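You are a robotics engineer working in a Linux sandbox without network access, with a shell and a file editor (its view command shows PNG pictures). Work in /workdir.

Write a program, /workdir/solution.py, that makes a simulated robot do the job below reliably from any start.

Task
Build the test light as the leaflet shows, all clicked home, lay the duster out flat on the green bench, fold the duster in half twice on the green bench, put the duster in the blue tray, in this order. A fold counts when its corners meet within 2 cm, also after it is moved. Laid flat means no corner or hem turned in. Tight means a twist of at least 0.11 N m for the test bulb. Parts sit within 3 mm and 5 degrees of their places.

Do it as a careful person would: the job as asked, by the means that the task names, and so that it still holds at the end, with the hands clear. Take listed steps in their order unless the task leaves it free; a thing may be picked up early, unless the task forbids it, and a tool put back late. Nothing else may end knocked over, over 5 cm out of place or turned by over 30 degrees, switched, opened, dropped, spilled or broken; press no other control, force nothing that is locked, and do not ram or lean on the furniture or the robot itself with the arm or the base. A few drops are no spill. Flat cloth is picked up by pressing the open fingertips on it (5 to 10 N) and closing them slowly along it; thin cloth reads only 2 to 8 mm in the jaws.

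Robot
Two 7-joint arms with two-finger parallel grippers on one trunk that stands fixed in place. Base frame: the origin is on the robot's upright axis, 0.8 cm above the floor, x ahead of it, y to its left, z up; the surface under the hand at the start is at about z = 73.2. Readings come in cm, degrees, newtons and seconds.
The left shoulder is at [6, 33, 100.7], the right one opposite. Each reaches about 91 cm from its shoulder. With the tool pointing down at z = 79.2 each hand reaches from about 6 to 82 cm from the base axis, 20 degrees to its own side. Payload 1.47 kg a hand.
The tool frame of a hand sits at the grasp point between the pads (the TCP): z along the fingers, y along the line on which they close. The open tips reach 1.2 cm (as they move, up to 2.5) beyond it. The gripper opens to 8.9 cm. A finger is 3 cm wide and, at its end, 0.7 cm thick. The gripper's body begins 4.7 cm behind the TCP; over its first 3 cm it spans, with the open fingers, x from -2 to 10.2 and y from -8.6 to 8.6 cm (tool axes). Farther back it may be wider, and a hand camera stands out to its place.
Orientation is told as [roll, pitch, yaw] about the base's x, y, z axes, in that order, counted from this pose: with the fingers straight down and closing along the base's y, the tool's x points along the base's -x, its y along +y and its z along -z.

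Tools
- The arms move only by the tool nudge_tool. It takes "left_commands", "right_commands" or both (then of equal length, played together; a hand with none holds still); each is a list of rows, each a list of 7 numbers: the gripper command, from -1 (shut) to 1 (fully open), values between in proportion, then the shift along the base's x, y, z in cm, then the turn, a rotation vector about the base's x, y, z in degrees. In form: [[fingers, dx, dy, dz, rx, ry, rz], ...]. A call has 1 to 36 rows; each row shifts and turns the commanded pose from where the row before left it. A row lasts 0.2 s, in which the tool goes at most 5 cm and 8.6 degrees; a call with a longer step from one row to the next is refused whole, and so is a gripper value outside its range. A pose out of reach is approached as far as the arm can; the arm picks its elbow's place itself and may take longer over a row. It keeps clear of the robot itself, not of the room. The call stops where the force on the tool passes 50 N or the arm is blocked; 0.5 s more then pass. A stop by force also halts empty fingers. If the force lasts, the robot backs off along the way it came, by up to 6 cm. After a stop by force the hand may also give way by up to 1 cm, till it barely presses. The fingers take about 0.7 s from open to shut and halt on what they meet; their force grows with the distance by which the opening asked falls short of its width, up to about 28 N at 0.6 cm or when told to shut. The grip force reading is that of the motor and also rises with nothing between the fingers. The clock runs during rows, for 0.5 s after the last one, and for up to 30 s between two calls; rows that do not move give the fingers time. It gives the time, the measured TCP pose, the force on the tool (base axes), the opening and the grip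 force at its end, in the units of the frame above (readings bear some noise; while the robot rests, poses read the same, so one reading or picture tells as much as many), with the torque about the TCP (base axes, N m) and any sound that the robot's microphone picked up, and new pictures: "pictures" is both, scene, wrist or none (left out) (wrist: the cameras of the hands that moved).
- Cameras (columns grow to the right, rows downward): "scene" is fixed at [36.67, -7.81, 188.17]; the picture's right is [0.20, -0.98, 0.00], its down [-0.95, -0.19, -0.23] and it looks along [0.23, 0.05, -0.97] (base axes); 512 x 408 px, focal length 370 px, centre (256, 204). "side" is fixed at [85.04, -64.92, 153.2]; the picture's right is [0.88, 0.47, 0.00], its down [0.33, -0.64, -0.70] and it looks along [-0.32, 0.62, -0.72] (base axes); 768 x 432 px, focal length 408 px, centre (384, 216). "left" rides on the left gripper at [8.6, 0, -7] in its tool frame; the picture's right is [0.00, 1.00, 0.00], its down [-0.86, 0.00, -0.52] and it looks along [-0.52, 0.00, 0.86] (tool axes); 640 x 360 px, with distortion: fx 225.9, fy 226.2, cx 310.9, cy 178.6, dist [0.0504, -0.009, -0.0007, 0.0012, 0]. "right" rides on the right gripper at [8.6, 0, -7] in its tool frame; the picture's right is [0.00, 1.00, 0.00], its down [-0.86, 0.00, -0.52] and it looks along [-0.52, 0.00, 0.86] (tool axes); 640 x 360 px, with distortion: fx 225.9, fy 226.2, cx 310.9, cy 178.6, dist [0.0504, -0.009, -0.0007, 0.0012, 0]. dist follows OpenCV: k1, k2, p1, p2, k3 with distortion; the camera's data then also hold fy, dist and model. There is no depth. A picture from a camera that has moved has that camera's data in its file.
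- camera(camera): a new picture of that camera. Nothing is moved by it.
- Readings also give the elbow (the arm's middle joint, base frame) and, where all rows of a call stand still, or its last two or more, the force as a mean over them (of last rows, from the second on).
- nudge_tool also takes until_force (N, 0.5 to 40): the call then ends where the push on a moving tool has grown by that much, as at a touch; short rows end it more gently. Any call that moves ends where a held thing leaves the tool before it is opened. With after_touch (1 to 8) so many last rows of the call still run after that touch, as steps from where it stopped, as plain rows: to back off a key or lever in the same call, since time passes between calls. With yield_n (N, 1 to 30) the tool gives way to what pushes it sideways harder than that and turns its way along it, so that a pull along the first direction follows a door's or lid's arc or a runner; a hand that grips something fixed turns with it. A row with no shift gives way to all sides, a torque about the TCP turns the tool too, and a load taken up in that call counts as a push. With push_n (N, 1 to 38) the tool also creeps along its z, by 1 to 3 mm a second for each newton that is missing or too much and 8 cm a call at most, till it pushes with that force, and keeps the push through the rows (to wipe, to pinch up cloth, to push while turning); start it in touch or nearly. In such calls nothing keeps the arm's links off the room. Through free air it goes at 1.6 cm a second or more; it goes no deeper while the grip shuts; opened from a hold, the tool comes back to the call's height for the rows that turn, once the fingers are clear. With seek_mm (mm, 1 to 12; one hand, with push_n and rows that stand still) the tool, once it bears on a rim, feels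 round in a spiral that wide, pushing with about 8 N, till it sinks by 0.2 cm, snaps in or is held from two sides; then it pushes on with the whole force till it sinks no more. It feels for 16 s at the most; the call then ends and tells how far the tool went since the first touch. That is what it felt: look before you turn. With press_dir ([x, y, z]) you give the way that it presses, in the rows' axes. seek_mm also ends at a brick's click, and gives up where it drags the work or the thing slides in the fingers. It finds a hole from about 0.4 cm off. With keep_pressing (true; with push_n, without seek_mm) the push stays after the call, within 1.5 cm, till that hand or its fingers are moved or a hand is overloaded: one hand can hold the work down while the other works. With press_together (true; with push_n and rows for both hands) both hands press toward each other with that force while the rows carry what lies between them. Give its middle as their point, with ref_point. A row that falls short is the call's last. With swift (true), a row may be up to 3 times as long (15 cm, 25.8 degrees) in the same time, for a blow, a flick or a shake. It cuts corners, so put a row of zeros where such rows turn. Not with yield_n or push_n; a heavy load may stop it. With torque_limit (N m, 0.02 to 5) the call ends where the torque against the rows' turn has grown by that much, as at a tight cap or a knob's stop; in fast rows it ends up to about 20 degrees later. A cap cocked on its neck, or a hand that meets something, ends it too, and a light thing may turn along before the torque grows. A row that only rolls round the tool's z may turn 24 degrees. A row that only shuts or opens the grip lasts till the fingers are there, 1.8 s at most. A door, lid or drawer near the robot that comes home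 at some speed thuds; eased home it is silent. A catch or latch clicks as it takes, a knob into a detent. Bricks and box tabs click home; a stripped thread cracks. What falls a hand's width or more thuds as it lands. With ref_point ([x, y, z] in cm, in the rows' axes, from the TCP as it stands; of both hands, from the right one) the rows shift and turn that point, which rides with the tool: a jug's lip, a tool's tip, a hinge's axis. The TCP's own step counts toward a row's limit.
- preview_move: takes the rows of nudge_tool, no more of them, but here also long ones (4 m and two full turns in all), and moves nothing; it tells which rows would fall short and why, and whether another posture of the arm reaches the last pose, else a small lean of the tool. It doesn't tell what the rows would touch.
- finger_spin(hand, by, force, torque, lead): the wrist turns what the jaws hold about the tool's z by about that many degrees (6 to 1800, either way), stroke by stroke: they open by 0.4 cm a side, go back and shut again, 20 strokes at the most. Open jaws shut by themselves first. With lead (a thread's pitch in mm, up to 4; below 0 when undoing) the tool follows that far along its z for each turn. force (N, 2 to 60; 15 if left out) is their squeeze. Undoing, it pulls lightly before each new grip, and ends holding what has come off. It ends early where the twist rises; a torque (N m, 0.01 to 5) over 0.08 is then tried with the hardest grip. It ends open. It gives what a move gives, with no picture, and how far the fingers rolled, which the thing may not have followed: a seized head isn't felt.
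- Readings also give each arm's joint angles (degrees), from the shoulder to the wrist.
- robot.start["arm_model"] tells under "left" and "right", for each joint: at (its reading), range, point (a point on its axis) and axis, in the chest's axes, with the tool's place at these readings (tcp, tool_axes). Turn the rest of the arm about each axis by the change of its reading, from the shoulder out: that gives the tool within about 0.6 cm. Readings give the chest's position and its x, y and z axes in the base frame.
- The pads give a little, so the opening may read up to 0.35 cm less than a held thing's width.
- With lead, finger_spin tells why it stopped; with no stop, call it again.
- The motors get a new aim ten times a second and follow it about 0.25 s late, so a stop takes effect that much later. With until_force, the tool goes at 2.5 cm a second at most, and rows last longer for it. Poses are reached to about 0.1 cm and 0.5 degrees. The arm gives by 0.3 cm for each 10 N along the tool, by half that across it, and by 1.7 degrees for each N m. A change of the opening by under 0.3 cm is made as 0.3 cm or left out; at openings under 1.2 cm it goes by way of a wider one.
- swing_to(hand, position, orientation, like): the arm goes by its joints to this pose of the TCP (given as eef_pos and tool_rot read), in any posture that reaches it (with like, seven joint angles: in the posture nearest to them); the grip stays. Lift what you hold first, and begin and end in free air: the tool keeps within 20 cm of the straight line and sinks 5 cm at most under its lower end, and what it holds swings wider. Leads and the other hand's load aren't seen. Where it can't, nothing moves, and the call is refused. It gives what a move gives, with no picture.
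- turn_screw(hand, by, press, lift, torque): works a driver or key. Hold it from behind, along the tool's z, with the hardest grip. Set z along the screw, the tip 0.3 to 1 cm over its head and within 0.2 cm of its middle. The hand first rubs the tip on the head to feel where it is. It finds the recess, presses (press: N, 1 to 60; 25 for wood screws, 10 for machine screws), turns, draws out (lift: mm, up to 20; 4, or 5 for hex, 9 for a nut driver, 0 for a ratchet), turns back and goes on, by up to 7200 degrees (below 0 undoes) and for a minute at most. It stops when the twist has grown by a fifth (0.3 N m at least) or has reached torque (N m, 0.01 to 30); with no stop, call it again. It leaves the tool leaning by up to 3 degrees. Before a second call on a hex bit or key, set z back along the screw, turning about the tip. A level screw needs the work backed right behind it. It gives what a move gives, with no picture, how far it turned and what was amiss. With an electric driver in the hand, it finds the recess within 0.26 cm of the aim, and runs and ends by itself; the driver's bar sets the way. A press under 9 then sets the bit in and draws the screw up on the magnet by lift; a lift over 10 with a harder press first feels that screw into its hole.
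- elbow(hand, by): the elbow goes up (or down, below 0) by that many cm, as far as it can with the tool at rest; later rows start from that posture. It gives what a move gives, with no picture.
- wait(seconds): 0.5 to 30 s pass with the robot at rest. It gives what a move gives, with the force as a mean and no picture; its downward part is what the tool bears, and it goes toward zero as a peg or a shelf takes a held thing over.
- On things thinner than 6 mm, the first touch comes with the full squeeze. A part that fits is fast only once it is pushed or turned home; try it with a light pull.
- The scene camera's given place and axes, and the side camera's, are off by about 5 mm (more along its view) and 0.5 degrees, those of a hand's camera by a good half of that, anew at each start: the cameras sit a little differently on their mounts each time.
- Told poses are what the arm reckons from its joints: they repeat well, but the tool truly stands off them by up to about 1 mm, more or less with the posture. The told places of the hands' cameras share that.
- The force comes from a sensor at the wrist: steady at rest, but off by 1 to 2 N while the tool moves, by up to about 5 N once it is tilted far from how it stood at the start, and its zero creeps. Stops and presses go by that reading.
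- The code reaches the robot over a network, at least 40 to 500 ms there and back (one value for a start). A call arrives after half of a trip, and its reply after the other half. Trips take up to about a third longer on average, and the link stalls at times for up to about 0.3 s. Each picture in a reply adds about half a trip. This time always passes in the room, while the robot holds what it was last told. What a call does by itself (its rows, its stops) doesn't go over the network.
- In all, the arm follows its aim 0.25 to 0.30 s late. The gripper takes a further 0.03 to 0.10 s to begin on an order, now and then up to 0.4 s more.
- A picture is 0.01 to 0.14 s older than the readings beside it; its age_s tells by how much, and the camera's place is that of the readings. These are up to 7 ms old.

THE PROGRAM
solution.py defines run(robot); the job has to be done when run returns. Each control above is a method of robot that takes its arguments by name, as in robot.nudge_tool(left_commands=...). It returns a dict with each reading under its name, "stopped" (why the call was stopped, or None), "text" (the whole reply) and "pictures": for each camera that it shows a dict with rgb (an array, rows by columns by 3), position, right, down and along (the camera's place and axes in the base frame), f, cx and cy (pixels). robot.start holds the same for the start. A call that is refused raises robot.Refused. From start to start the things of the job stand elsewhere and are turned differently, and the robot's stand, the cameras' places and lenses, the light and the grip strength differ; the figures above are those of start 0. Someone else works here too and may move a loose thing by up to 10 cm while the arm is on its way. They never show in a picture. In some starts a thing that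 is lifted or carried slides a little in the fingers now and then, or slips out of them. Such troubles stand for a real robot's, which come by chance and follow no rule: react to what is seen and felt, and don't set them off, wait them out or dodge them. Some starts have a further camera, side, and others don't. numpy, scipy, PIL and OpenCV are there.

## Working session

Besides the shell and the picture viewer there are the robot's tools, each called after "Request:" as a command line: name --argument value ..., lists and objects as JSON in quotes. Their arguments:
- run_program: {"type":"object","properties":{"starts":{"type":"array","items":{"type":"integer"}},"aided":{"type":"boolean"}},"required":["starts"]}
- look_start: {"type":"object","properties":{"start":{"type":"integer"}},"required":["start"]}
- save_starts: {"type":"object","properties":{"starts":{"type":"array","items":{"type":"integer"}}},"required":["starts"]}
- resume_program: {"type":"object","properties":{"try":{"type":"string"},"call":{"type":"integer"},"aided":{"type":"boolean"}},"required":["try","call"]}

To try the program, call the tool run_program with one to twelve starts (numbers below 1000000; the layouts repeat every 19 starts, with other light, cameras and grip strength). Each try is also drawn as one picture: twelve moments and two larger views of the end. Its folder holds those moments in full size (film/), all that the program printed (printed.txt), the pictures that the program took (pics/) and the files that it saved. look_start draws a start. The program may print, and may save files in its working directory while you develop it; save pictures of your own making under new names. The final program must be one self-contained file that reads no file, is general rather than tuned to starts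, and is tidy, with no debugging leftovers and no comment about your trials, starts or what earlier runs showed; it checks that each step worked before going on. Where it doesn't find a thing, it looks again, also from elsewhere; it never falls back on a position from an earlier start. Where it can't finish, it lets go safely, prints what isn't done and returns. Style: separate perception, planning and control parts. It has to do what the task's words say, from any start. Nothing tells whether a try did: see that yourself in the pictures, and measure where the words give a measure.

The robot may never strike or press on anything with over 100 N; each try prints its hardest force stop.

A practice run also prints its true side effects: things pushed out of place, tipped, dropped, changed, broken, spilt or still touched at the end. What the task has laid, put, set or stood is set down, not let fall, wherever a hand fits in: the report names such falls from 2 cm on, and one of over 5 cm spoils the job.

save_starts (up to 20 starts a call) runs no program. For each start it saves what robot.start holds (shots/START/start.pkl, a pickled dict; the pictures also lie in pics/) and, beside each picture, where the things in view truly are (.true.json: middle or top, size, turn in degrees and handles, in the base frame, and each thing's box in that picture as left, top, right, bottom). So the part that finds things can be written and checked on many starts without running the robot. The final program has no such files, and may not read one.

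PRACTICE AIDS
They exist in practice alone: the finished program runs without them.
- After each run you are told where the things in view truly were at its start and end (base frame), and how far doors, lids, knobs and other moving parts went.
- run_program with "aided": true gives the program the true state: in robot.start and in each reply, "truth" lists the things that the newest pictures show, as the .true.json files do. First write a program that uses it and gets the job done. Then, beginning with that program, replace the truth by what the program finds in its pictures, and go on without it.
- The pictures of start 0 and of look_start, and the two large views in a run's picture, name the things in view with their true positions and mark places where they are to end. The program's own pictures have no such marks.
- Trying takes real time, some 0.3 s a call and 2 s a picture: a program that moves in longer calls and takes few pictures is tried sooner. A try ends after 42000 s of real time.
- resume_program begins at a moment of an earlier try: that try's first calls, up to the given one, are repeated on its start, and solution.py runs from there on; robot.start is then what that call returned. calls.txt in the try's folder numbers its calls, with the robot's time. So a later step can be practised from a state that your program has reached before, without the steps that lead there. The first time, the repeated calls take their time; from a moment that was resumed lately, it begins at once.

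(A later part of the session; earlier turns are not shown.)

View /workdir/view/a.png

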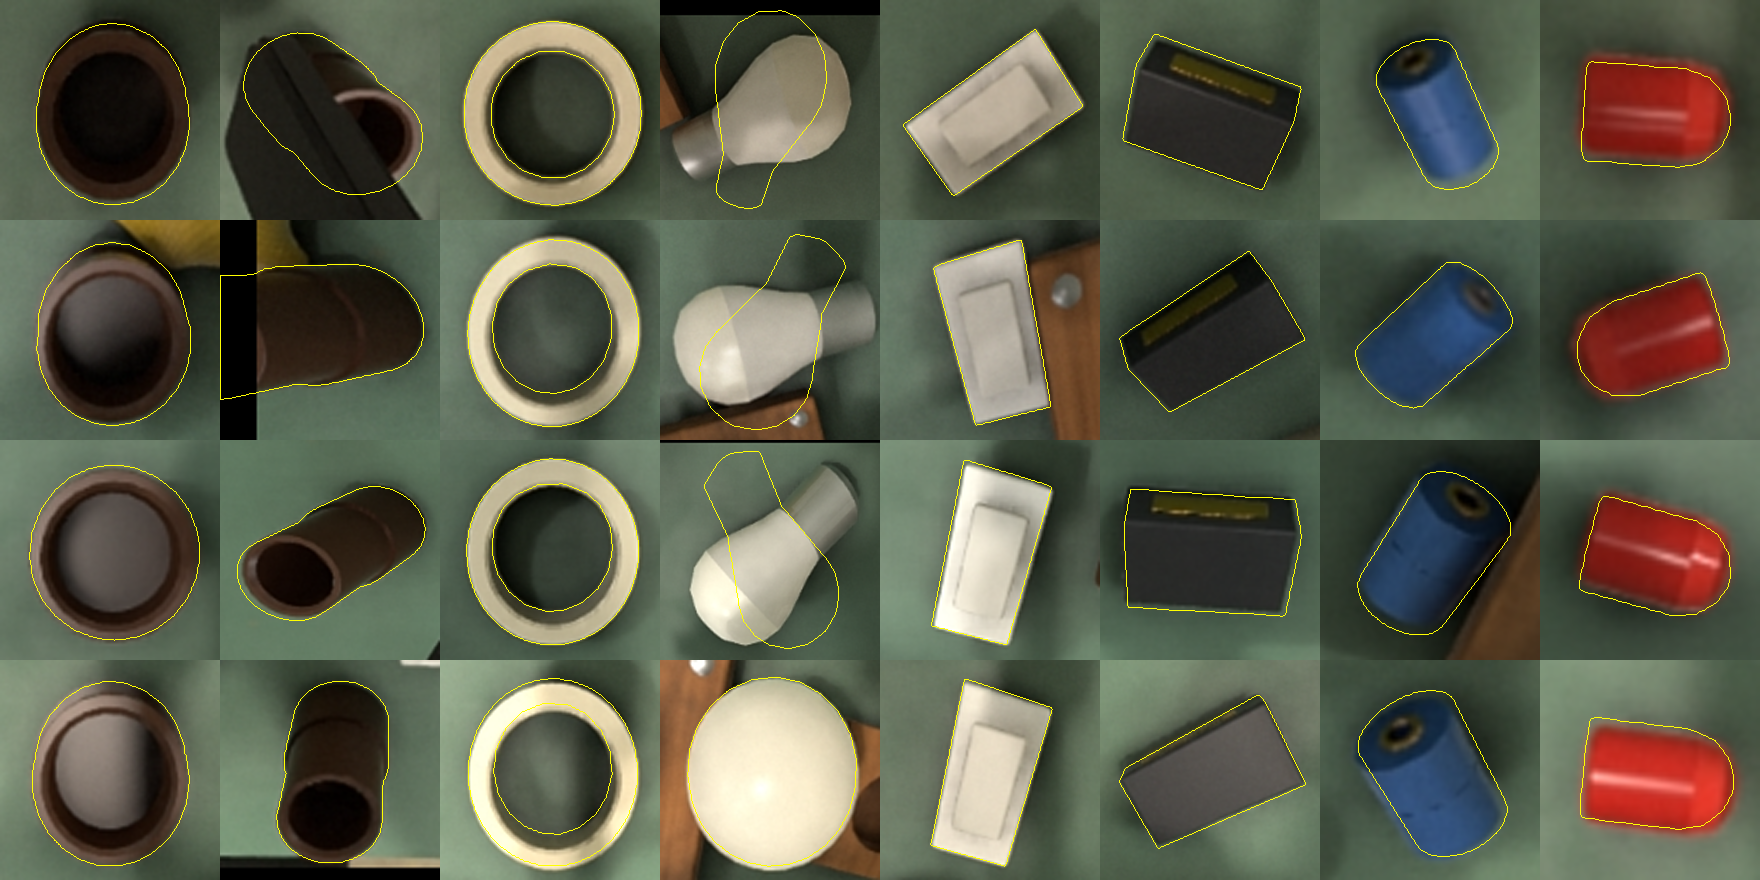

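```bash
cd /workdir && python -c "import matplotlib" ; cat > /tmp/m.py <<'E'
import sys; sys.path.insert(0,'dev'); from pv import *
cols={'green':(0,160,0),'wood':(0,120,255),HOLDER:(30,60,110),RING:(0,220,220),SWITCH:(200,200,200),FUSE:(0,0,0),PROBE:(255,0,0),NEON:(0,0,255)}
ims=[]
for s in (1,3,4,16,17,8):
    V,F=calibrated(s); D={k:[] for k in cols}; refs=[]
    for v in V:
        l=np.log(cv2.GaussianBlur(v.rgb.astype(np.float32),(0,0),.7)+6); f=np.dstack([l[...,0]-l[...,1],l[...,2]-l[...,1],l[...,1]]); U=v.unhidden()>0
        g=U&(f[...,0]<-.1)&(f[...,1]<-.08)&(f[...,2]>3.6); ref=np.median(f[g],0); refs.append(ref); f=f-ref; W=(0,0,640,360)
        sil={p:v.silhouette([apply(true_pose(p,v.d['truth'],F),q) for q in p.pieces],W)>.5 for p in KIT if p is not BULB}
        sil['wood']=v.silhouette([BOARD],W)>.5; c=lambda n:apply(inverse(F),v.d['truth'][n]['centre'])*[1,1,0]
        oth=v.silhouette([slab(9,9,0,8)+c('test bulb'),slab(28,28,0,6)+c('duster'),slab(5.5,5.5,0,5)+[12.3,5.3,0]]+sum(RIMS.values(),[]),W)>0
        sil['green']=v.silhouette([box((-20,-15,0),(23,43,0.01))],W)>.5
        for k in cols:
            m=sil[k]&U&~oth
            for j in sil:
                if j!=k and j!='green': m&=~sil[j]
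            D[k].append(f[ndimage.binary_erosion(m,iterations=3)])
    refs=np.array(refs); print(s,refs.mean(0),refs.std(0))
    A=np.full((500,500,3),255,np.uint8); B=A.copy()
    for t in np.arange(-1,1.6,.25):
        for I in (A,B): cv2.line(I,(int(200+t*200),0),(int(200+t*200),500),(230,230,230) if t else (255,150,255)); cv2.line(I,(0,int(250-t*200)),(500,int(250-t*200)),(230,230,230) if t else (255,150,255))
    for k in cols:
        d=np.concatenate(D[k]); d=d[np.random.permutation(len(d))[:20000 if k=='green' else 1500]]
        A[np.clip(250-d[:,1]*200,0,499).astype(int),np.clip(200+d[:,0]*200,0,499).astype(int)]=cols[k]
        B[np.clip(250-d[:,2]*100,0,499).astype(int),np.clip(200+(d[:,0]+d[:,1])*200,0,499).astype(int)]=cols[k]
    ims+=[A,B]
cv2.imwrite('view/a.png',mont(ims,4,.9))
E
time python /tmp/m.py
```

```text
1 [-0.15 -0.23  4.71] [0.01 0.   0.06]
3 [-0.18 -0.19  4.69] [0.01 0.01 0.06]
4 [-0.19 -0.2   4.8 ] [0.01 0.01 0.07]
16 [-0.17 -0.21  4.67] [0.01 0.01 0.08]
17 [-0.17 -0.22  4.91] [0.01 0.01 0.06]
8 [-0.12 -0.28  4.83] [0.   0.   0.08]Traceback (most recent call last):
  File "<string>", line 1, in <module>
    import matplotlib
ModuleNotFoundError: No module named 'matplotlib'

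real	0m6.905s
user	0m6.774s
sys	0m0.434s
```

View /workdir/view/a.png

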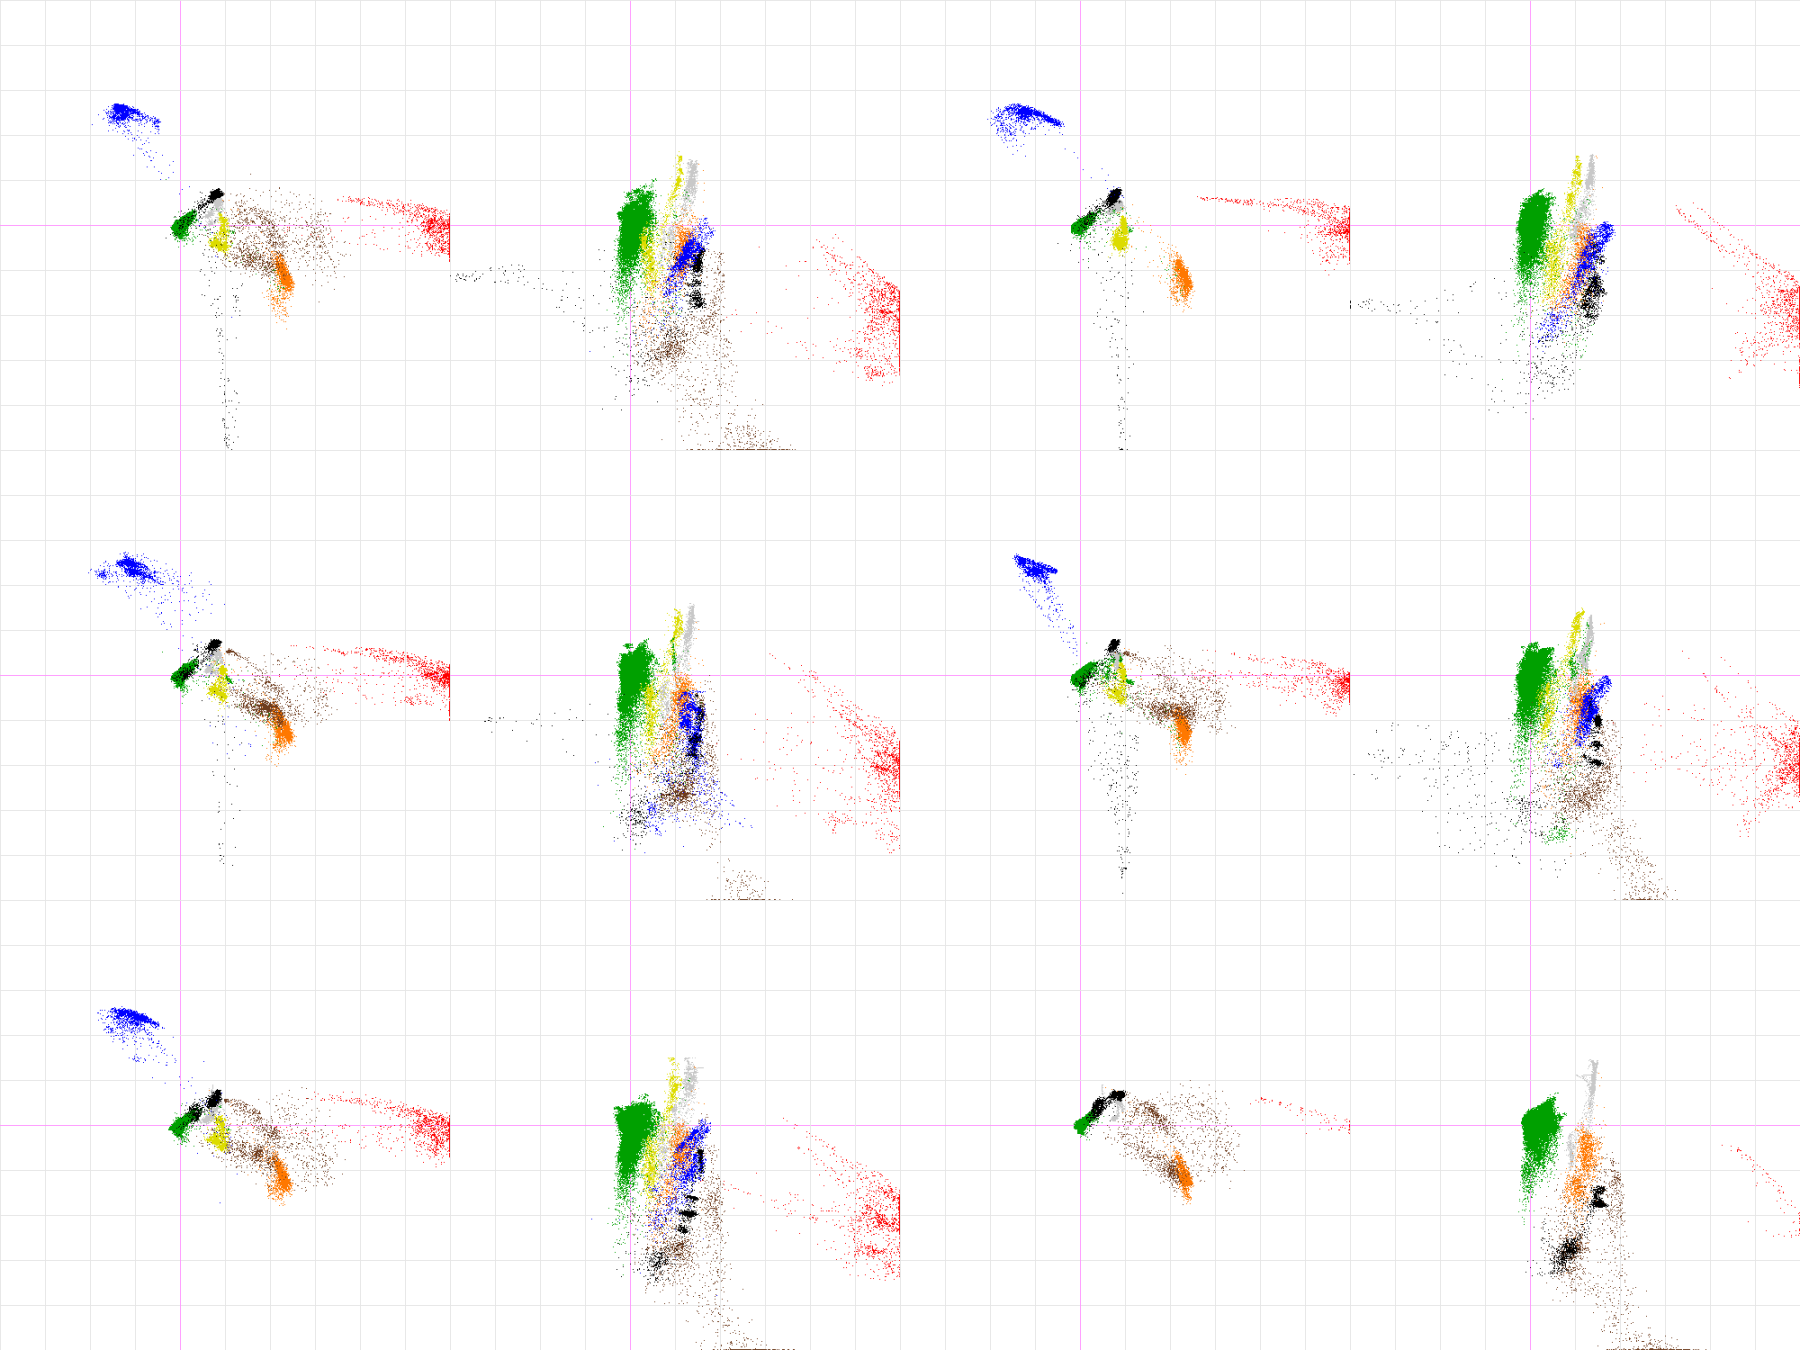

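```bash
cd /workdir && python - <<'E'
s=open('src/20_view.py').read()
s=s.replace("    def unhidden(self):","    @cached_property\n    def unhidden(self):")
s=s.replace('''    def sample(self, image''','''    @cached_property
    def colours(self):
        """A mask for each colour name. Colours are judged against the bench's green, which evens out the light."""
        red, green, blue = np.moveaxis(np.log(cv2.GaussianBlur(self.rgb.astype(np.float32), (0, 0), 0.7) + 6), -1, 0)
        shades = np.stack([red - green, blue - green, green])
        bench = np.all(np.abs(shades[:2] + 0.24) < 0.22, 0) & (shades[0] + shades[1] < -0.25) & (green > 3.6)
        usual = np.median(shades[:, bench], 1) if bench.sum() > 2000 else np.array([-0.17, -0.21, 4.75])
        warmth, blueness, light = shades - usual[:, None, None]
        masks = {"green": (warmth < 0.115 + 0.12 * np.minimum(light + 0.7, 0)) & (np.abs(blueness + 0.1) < 0.35),
                 "blue": (blueness - warmth > 0.45) & (light > -1.8),
                 "red": (warmth > 0.8) & (warmth + light > -0.6) & (blueness > -0.4),
                 "yellow": (blueness < -0.55) & (warmth < 0.55)}
        rest = ~np.any(list(masks.values()), 0)
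        masks["wood"] = rest & (warmth > 0.42) & (blueness < -0.1) & (light > -1.0)
        masks["brown"] = rest & ~masks["wood"] & ((warmth > 0.25) & (light < 0.1) | (light < -1.7))
        masks["black"] = rest & (warmth < 0.28) & (light < np.minimum(6 * (blueness - 0.13), 0).clip(-0.8))
        masks["pale"] = rest & (warmth < 0.34) & (np.abs(blueness) < 0.25) & (light > -0.85)
        return {name: mask * self.unhidden for name, mask in masks.items()}

    def sample(self, image''')
open('src/20_view.py','w').write(s)
s=open('src/00_head.py').read()
s=s.replace("from dataclasses import dataclass, field\n","from dataclasses import dataclass\nfrom functools import cached_property\n")
open('src/00_head.py','w').write(s)
s=open('src/10_models.py').read()
s=s.replace('(4, 1.7))], "dark"','(4, 1.65))], "brown"').replace('(1.8, 1.7)','(1.8, 1.65)').replace('2.15)], "dark"','2.15)], "black"')
s=s.replace('''    def resting(self''','''    def at(self, pose):
        return [apply(pose, piece) for piece in self.pieces]

    def resting(self''')
open('src/10_models.py','w').write(s)
E
sed -i 's/\.unhidden()/.unhidden/' src/*.py; ./build.sh
cat >> dev/pv.py <<'E'
PAL=dict(green=(0,110,0),blue=(255,0,0),red=(0,0,255),yellow=(0,255,255),wood=(0,120,255),brown=(200,0,200),black=(255,255,0),pale=(255,255,255))
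def labels(v):
    im=np.zeros(v.rgb.shape); n=np.zeros(v.rgb.shape[:2])
    for k,m in v.colours.items(): im+=m[...,None]*PAL[k]; n+=m
    return (im/np.maximum(n,1)[...,None]).astype(np.uint8)
E
cat > /tmp/m.py <<'E'
import sys; sys.path.insert(0,'dev'); from pv import *
ims=[]
for s in (1,3,8,17):
    V,F=calibrated(s)
    for k in (0,1,5): ims.append(labels(V[k]))
cv2.imwrite('view/a.png',mont(ims,3,.85))
E
time python /tmp/m.py
```

```text
real	0m2.142s
user	0m2.143s
sys	0m0.110s
```

View /workdir/view/a.png

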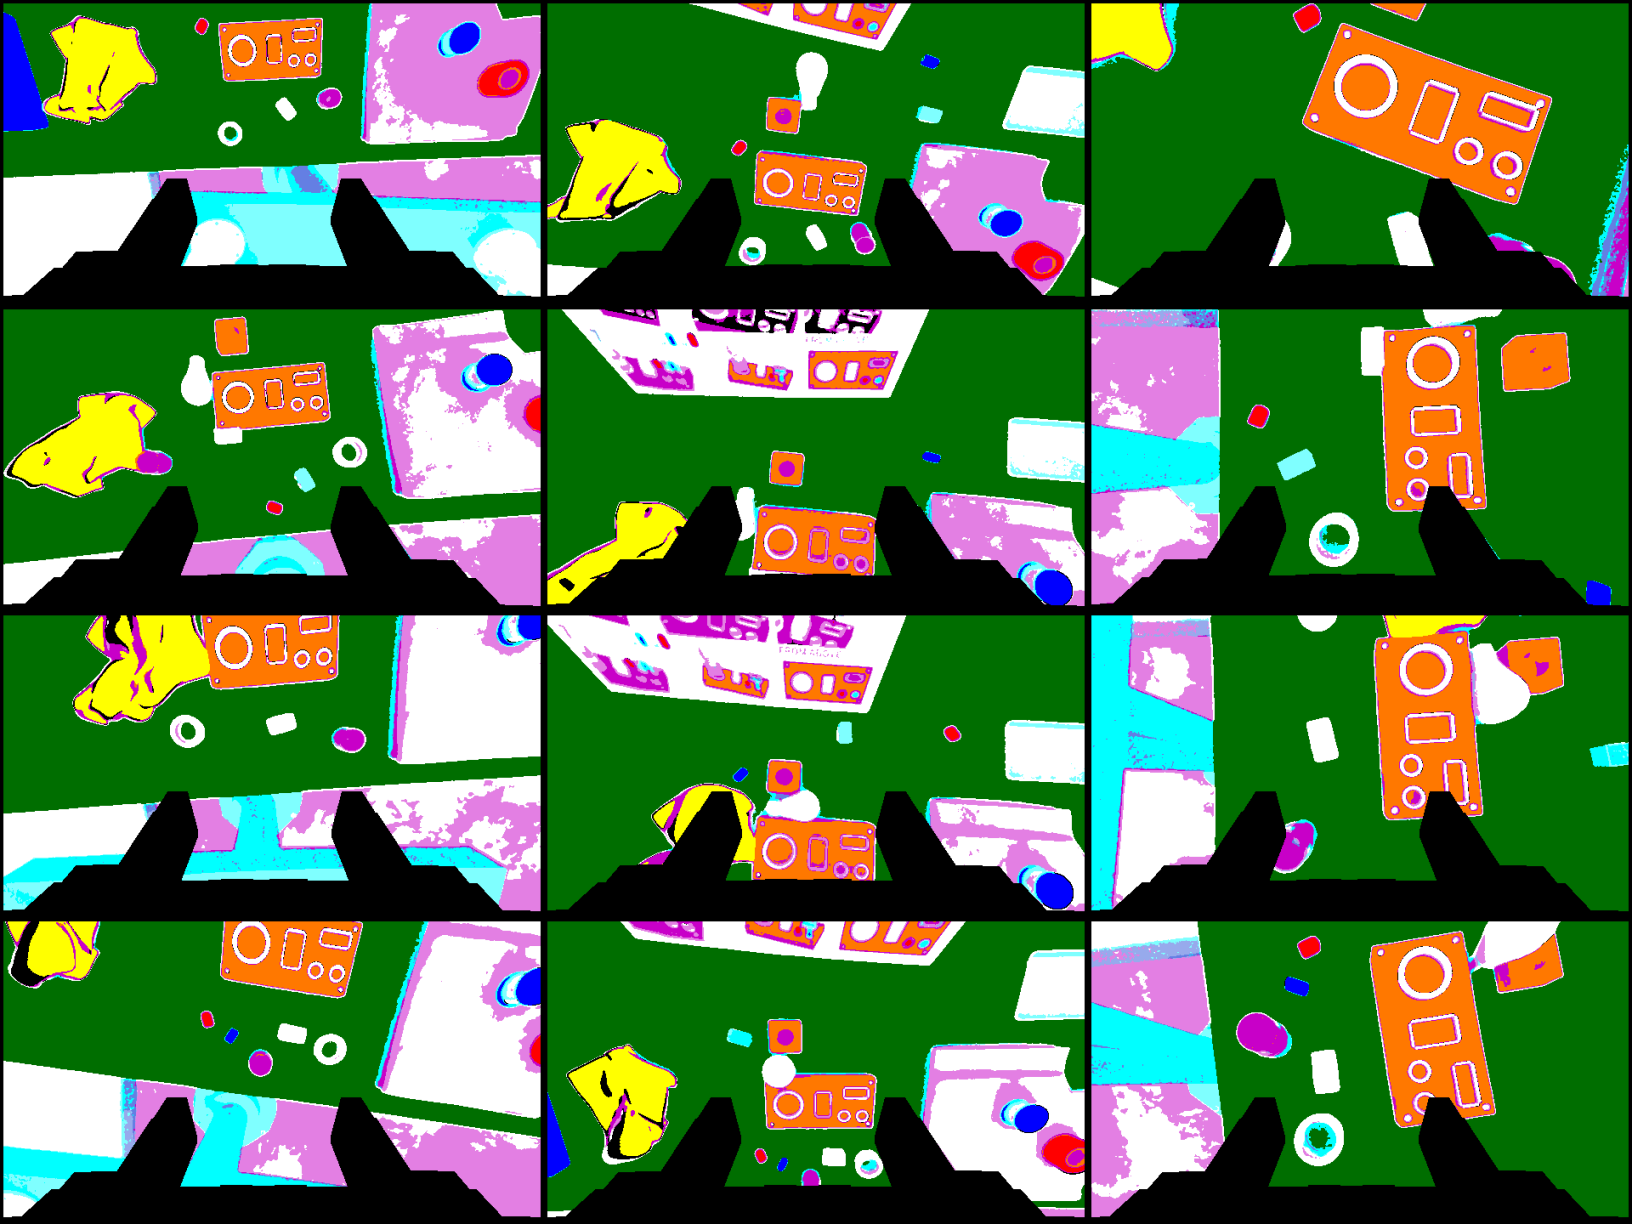

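```bash
cd /workdir && python - <<'E'
s=open('src/20_view.py').read()
s=s.replace('''"yellow": (blueness < -0.55) & (warmth < 0.55)}''','''"yellow": (blueness < -0.4) & (warmth + 0.3 * blueness < 0.33)}''')
s=s.replace('''        return {name: mask * self.unhidden for name, mask in masks.items()}''','''        masks["pale"] = masks["pale"] * np.where(masks["black"], 0.4, 1)
        return {name: (mask * self.unhidden).astype(np.float32) for name, mask in masks.items()}''')
s=s.replace("(np.abs(blueness + 0.1) < 0.35)","(np.abs(blueness + 0.08) < 0.32)")
open('src/20_view.py','w').write(s)
E
cat > src/26_parts.py <<'E'
class Finder:
    """Fits a part's silhouette to the pixels of its colour in some views."""

    def __init__(self, part, views, known=()):
        """`known` are pieces of other things of the same colour, which don't count."""
        self.part, self.layers = part, []
        for view in views:
            counted = view.unhidden.copy()
            if len(known):
                counted *= cv2.erode(1 - view.silhouette(known, (0, 0, *counted.shape[::-1])), np.ones((4, 4)))
            own, green = view.colours[part.colour] * counted, view.colours["green"]
            evidence = own - (own == 0) * (0.3 + 0.7 * green) * counted
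            self.layers.append((view, own, counted, cv2.GaussianBlur(evidence, (0, 0), 1.2)))

    def overlap(self, pose):
        pieces, total = self.part.at(pose), 0
        for view, _, _, evidence in self.layers:
            window = view.window(np.concatenate(pieces), 1)
            total += np.vdot(view.silhouette(pieces, window), cut_out(evidence, window))
        return float(total)

    def quality(self, pose):
        """1 where the silhouettes are full of the part's colour and there is none round them; 0 for no likeness."""
        pieces, sums = self.part.at(pose), np.full((2, 2), 1e-6)
        for view, own, counted, _ in self.layers:
            margin = int(0.7 * view.focal[0] / length(view.eye - pose[:3, 3])) + 2
            window = view.window(np.concatenate(pieces), margin)
            inside, own, counted = view.silhouette(pieces, window), cut_out(own, window), cut_out(counted, window)
            around = cv2.dilate(inside, np.ones((2 * margin, 2 * margin))) - cv2.dilate(inside, np.ones((3, 3)))
            telling = np.maximum(own > 0, 0.5 + 0.5 * cut_out(view.colours["green"], window))
            sums += [[np.vdot(inside, own), np.vdot(inside, counted * telling)],
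                     [np.vdot(around, own), np.vdot(around, counted)]]
        return sums[0, 0] / (sums[0, 1] + 10) - 2 * sums[1, 0] / (sums[1, 1] + 10)

    def refine(self, pose, resting=True, stride=0.4):
        """The best pose near the given one: slid and turned on its support, or else free in space."""
        middle, per_cm = self.part.middle(pose), 100 / self.part.size.max()
        free = [0, 1, 5] if resting else list(range(6))
        if resting and self.part.is_round and abs(pose[2, 2]) > 0.99:
            free = [0, 1]

        def moved(values):
            change = np.eye(6)[:, free] @ values
            return pose_of(middle + change[:3], turn(change[3:] * per_cm)) @ shifted(pose, -middle)

        simplex = np.vstack([np.zeros(len(free)), stride * np.eye(len(free))])
        return moved(optimize.minimize(lambda values: -self.overlap(moved(values)), simplex[0], method="Nelder-Mead",
                                       options={"initial_simplex": simplex, "xatol": stride / 30, "fatol": np.inf}).x)

    def fit(self, place):
        """The best of all the ways in which the part may rest at about that place."""
        poses = []
        for tilt in self.part.tilts:
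            yaws = [0] if self.part.is_round and tilt in (0, 180) else range(0, 360, 30)
            guesses = [raised(self.part.resting(place, yaw, tilt), support(place)) for yaw in yaws]
            poses.append(self.refine(max(guesses, key=self.overlap), stride=self.part.size.max() / 5))
            if 0 < tilt < 180:
                poses.append(self.refine(self.part.reversed(poses[-1])))
        return max(poses, key=self.overlap)

    def search(self, low, high):
        """Poses within the rectangle at which the part may lie, the likeliest first."""
        cell, radius = 0.3, self.part.size.mean() / 2
        places = grid(low, high, cell)
        points = at_height(places, support(places) + self.part.size.min() * 0.6)
        own, counted = (sum(layer[0].sample(layer[k], points) for layer in self.layers) for k in (1, 2))
        share = own / np.maximum(counted, 1)
        blobs = ndimage.gaussian_filter(share, 0.8 * radius / cell) - 1.5 * ndimage.gaussian_filter(share, 2 * radius / cell)
        peaks = (blobs == ndimage.maximum_filter(blobs, int(2 * radius / cell))) & (blobs > 0.03)
        poses = [self.fit(place) for place in places[peaks][np.argsort(-blobs[peaks])[:6]]]
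        return [pose for pose in sorted(poses, key=self.quality, reverse=True) if self.quality(pose) > 0.3]


E
python - <<'E'
s=open('/workdir/src/10_models.py').read()
s=s.replace('''def tilt_of(pose):''','''    def reversed(self, pose):
        """The lying pose turned end for end."""
        return pose_of(self.middle(pose), turn(UP * 180)) @ shifted(pose, -self.middle(pose))


def tilt_of(pose):''').replace('''rotation)


    def reversed''','''rotation)

    def reversed''')
s=s.replace('''def rim(part, wall):''','''def support(places):
    """The height of what a part rests on: the board's top or the bench."""
    return np.all(np.abs(np.asarray(places)[..., :2]) < BOARD_SIZE[:2] / 2, -1) * BOARD_SIZE[2]


def rim(part, wall):''')
open('/workdir/src/10_models.py','w').write(s)
E
./build.sh; cat > /tmp/m.py <<'E'
import sys; sys.path.insert(0,'dev'); from pv import *
for s in (1,3,4,8,16,17):
    V,F=calibrated(s)
    for p in KIT:
        t=time.time(); f=Finder(p,V[:2],sum(RIMS.values(),[]) if p.colour=='pale' else ()); R=f.search((-21,-26),(24,30)); T=true_pose(p,V[-1].d['truth'],F)
        print(s,p.name[:8],'%.1fs'%(time.time()-t),[(round(float(f.quality(r)),2),round(float(length(p.middle(r)-p.middle(T))),2),int(round(tilt_of(r)))) for r in R[:3]],int(round(tilt_of(T))))
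E
time python /tmp/m.py
```

```text
1 bulb hol 0.5s [(0.87, 0.04, 0), (0.49, 24.8, 180), (0.49, 8.91, 90)] 0
1 skirt ri 0.5s [(0.93, 0.12, 0), (0.75, 12.44, 90), (0.36, 42.42, 90)] 0
1 test bul 0.5s [(0.93, 0.23, 80), (0.55, 32.66, 80), (0.49, 12.65, 80)] 80
1 switch 0.5s [(0.95, 0.18, 180), (0.47, 36.37, 180), (0.35, 35.59, 90)] 0
1 fuse bri 0.4s [(0.78, 0.12, 90), (0.31, 21.94, 0)] 90
1 probe te 0.1s [(0.83, 0.01, 90)] 90
1 pilot ne 0.1s [(0.91, 0.08, 90)] 90
3 bulb hol 0.4s [(0.85, 0.21, 180), (0.55, 36.18, 90), (0.43, 33.05, 90)] 0
3 skirt ri 0.5s [(0.93, 0.06, 0), (0.74, 19.6, 90)] 0
3 test bul 0.6s [(0.84, 0.1, 80), (0.68, 25.74, 0), (0.45, 10.81, 0)] 80
3 switch 0.5s [(0.78, 0.02, 180)] 0
3 fuse bri 0.4s [(0.89, 0.08, 90), (0.3, 24.57, 0)] 90
3 probe te 0.1s [(0.86, 0.07, 90)] 90
3 pilot ne 0.1s [(0.88, 0.06, 90)] 90
4 bulb hol 0.4s [(0.86, 0.09, 0), (0.5, 35.99, 90), (0.48, 35.68, 90)] 0
4 skirt ri 0.5s [(0.93, 0.08, 0), (0.9, 8.29, 90)] 0
4 test bul 0.6s [(0.98, 0.21, 80), (0.37, 33.27, 80)] 80
4 switch 0.4s [(0.96, 0.1, 180), (0.36, 32.88, 180)] 0
4 fuse bri 0.5s [(0.87, 0.11, 90)] 90
4 probe te 0.1s [(0.9, 0.16, 90)] 90
4 pilot ne 0.1s [(0.84, 0.17, 90)] 90
8 bulb hol 0.4s [(0.87, 0.13, 0), (0.57, 28.55, 90), (0.51, 54.66, 90)] 0
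8 skirt ri 0.6s [(0.86, 0.07, 0), (0.74, 14.85, 90)] 0
8 test bul 0.5s [(0.86, 0.09, 80), (0.71, 18.99, 0), (0.56, 17.66, 0)] 80
8 switch 0.4s [(0.9, 0.16, 180), (0.39, 35.84, 90)] 0
8 fuse bri 0.4s [(0.82, 0.08, 90), (0.57, 14.64, 0), (0.36, 23.0, 0)] 90
8 probe te 0.1s [(0.89, 0.06, 90)] 90
8 pilot ne 0.1s [(0.85, 0.1, 90)] 90
16 bulb hol 0.4s [(0.9, 0.28, 0), (0.73, 20.07, 90), (0.42, 29.32, 90)] 0
16 skirt ri 0.5s [(0.76, 0.18, 0), (0.66, 29.55, 90)] 0
16 test bul 0.5s [(0.88, 0.12, 80), (0.62, 12.56, 0), (0.56, 17.76, 80)] 80
16 switch 0.4s [(0.96, 0.31, 0), (0.32, 49.75, 90)] 0
16 fuse bri 0.5s [(0.82, 0.18, 90)] 90
16 probe te 0.1s [(0.9, 0.24, 90)] 90
16 pilot ne 0.1s [(0.9, 0.22, 90)] 90
17 bulb hol 0.5s [(0.88, 0.16, 0), (0.49, 26.63, 0), (0.4, 40.87, 90)] 0
17 skirt ri 0.6s [(0.87, 0.16, 0), (0.6, 6.82, 90), (0.31, 35.99, 90)] 0
17 test bul 0.5s [(0.91, 0.11, 0), (0.53, 19.14, 80), (0.51, 28.36, 80)] 0
17 switch 0.5s [(0.93, 0.1, 180), (0.37, 35.07, 90), (0.32, 36.57, 90)] 0
17 fuse bri 0.4s [(0.83, 0.12, 90)] 90
17 probe te 0.1s [(0.87, 0.06, 90)] 90
17 pilot ne 0.1s [(0.86, 0.07, 90)] 90
real	0m17.796s
user	0m17.585s
sys	0m0.138s
```

```bash
cd /workdir && cat > /tmp/m.py <<'E'
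import sys; sys.path.insert(0,'dev'); from pv import *
def pattern(part,v,pose):
    spots=grid((-1,-1),(1,1),.1).reshape(-1,2)
    if part.is_round: spots=spots[length(spots)<=1]
    pts=apply(pose,at_height(spots*(part.size[:2]/2-.22-.05*part.size[:2]),part.size[2]-.05))
    facing=unit(v.eye-pts.mean(0))@pose[:3,2]
    if facing<.25 or v.sample(v.unhidden,pts).min()<1: return None
    sh=np.log(v.sample(v.rgb.astype(np.float32),pts)+12); A=np.c_[spots,np.ones(len(spots))]
    res=sh-A@np.linalg.lstsq(A,sh)[0]
    return '%.2f/%d:%.3f'%(facing,length(v.eye-pts[0]),res.std())
for p in (HOLDER,SWITCH,FUSE,PROBE):
  for s in (1,3,4,16,17):
    V,F=calibrated(s); T=true_pose(p,V[-1].d['truth'],F); vs=[V[k] for k in IDX[p]]; P=Finder(p,vs).refine(T)
    if p in(HOLDER,SWITCH): vs=vs+V[2:7]
    print(p.name[:6],s,p.middle(P)[:2]-p.middle(T)[:2],'%.1f'%turn_vector(P[:3,:3]@T[:3,:3].T)[2],[x for v in vs if (x:=pattern(p,v,P))],[x for v in vs if (x:=pattern(p,v,p.reversed(P)))] if p in(FUSE,PROBE) else '')
for s in (1,3,4,16,17):
    p=NEON; V,F=calibrated(s); T=true_pose(p,V[-1].d['truth'],F)
    for ks in ([17],[17,18],[17,19]):
        f=Finder(p,[V[k] for k in ks]); P=f.refine(T); Q=f.refine(p.reversed(P)); print(s,p.middle(P)[:2]-p.middle(T)[:2],'%.1f'%turn_vector(P[:3,:3]@T[:3,:3].T)[2],'%.3f %.2f %.2f'%(f.overlap(Q)/f.overlap(P),f.quality(P),f.quality(Q)),end=' | ')
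    print()
E
time python /tmp/m.py
```

```text
bulb h 1 [0.03 0.06] 0.0 ['0.99/13:0.349', '0.77/17:0.518'] 
bulb h 3 [-0.01  0.02] 0.0 ['0.98/12:0.427'] 
bulb h 4 [ 0.09 -0.03] 0.0 ['1.00/13:0.406', '0.60/25:0.406'] 
bulb h 16 [-0.01  0.17] 0.0 ['1.00/13:0.401', '0.55/23:0.396', '0.60/19:0.340'] 
bulb h 17 [ 0.   -0.04] 0.0 ['0.99/12:0.513', '0.87/17:0.423', '0.87/19:0.401'] 
switch 1 [0.06 0.01] 0.2 ['1.00/14:0.107', '0.72/20:0.108', '0.84/20:0.077'] 
switch 3 [-0.02  0.05] 0.1 ['0.99/13:0.081', '0.65/21:0.096', '0.83/22:0.056', '0.97/14:0.059'] 
switch 4 [ 0.06 -0.04] 0.4 ['0.99/14:0.090', '0.94/21:0.056', '0.80/18:0.132', '0.97/19:0.082', '0.71/20:0.125'] 
switch 16 [-0.12  0.12] 0.2 ['0.99/14:0.120'] 
switch 17 [ 0.01 -0.02] 0.7 ['0.99/13:0.090', '0.98/16:0.044', '0.82/20:0.099', '0.99/19:0.053', '0.79/16:0.100'] 
fuse b 1 [0.14 0.05] 0.3 ['0.56/14:0.227'] ['0.46/17:0.038']
fuse b 3 [0.02 0.  ] 0.9 ['0.60/13:0.237'] ['0.60/13:0.054']
fuse b 4 [ 0.06 -0.04] 1.4 ['0.53/13:0.236'] ['0.53/13:0.029']
fuse b 16 [-0.02  0.03] 1.8 ['0.59/13:0.313'] ['0.60/13:0.028']
fuse b 17 [ 0.08 -0.09] -0.2 [] ['0.52/13:0.039']
probe  1 [0.03 0.11] 0.3 ['0.57/17:0.255'] ['0.42/17:0.025']
probe  3 [-0.03 -0.  ] -0.4 ['0.44/16:0.130'] ['0.40/17:0.047']
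probe  4 [ 0.03 -0.11] 0.3 ['0.59/13:0.333'] ['0.61/13:0.028']
probe  16 [-0.11  0.2 ] 0.3 ['0.60/16:0.187'] ['0.29/17:0.041']
probe  17 [-0.02 -0.06] -0.3 ['0.61/13:0.356'] ['0.50/12:0.021']
1 [0.04 0.09] -1.3 0.976 0.96 0.94 | 1 [0.06 0.08] -0.8 0.956 0.96 0.92 | 1 [0.09 0.06] 1.7 0.980 0.95 0.93 | 
3 [0.03 0.03] 0.2 0.974 0.96 0.93 | 3 [0.02 0.04] -0.1 0.958 0.96 0.92 | 3 [0.02 0.05] 0.1 0.958 0.94 0.91 | 
4 [ 0.07 -0.08] 0.1 0.986 0.95 0.93 | 4 [ 0.03 -0.09] -1.2 0.966 0.95 0.92 | 4 [-0.02 -0.1 ] 0.8 0.978 0.95 0.94 | 
16 [-0.05  0.18] 0.1 0.991 0.95 0.94 | 16 [-0.05  0.19] -0.6 0.990 0.96 0.94 | 16 [-0.07  0.15] 0.6 0.955 0.95 0.92 | 
17 [ 0.08 -0.06] 0.5 0.980 0.94 0.92 | 17 [ 0.1  -0.03] 0.2 0.965 0.95 0.92 | 17 [ 0.09 -0.05] 0.6 0.946 0.94 0.90 | 
real	0m9.831s
user	0m9.851s
sys	0m0.120s
```

```bash
cd /workdir && cat > /tmp/m.py <<'E'
import sys; sys.path.insert(0,'dev'); from pv import *
D={s:calibrated(s) for s in (1,3,4,16,17)}
ims=[]
for p,ks in ((BULB,[9]),(NEON,[17,18,19]),(SWITCH,[10,3,6])):
  for s,(V,F) in D.items():
    T=true_pose(p,V[-1].d['truth'],F); f=Finder(p,[V[k] for k in ks],sum(RIMS.values(),[])); P=f.fit(p.middle(T)) if p is BULB else f.refine(T)
    if p is SWITCH:
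        vs=[v for v in V if v.sample(v.unhidden,apply(P,p.corners)).min()>0 and length(v.eye-P[:3,3])<26]; v=min(vs,key=lambda v:unit(v.eye-P[:3,3])[2])
    else: v=V[ks[0]]
    ims.append(outline(v,p.at(P),size=300))
cv2.imwrite('view/a.png',mont(ims,5,1))
E
time python /tmp/m.py
```

```text
real	0m3.715s
user	0m3.348s
sys	0m0.568s
```

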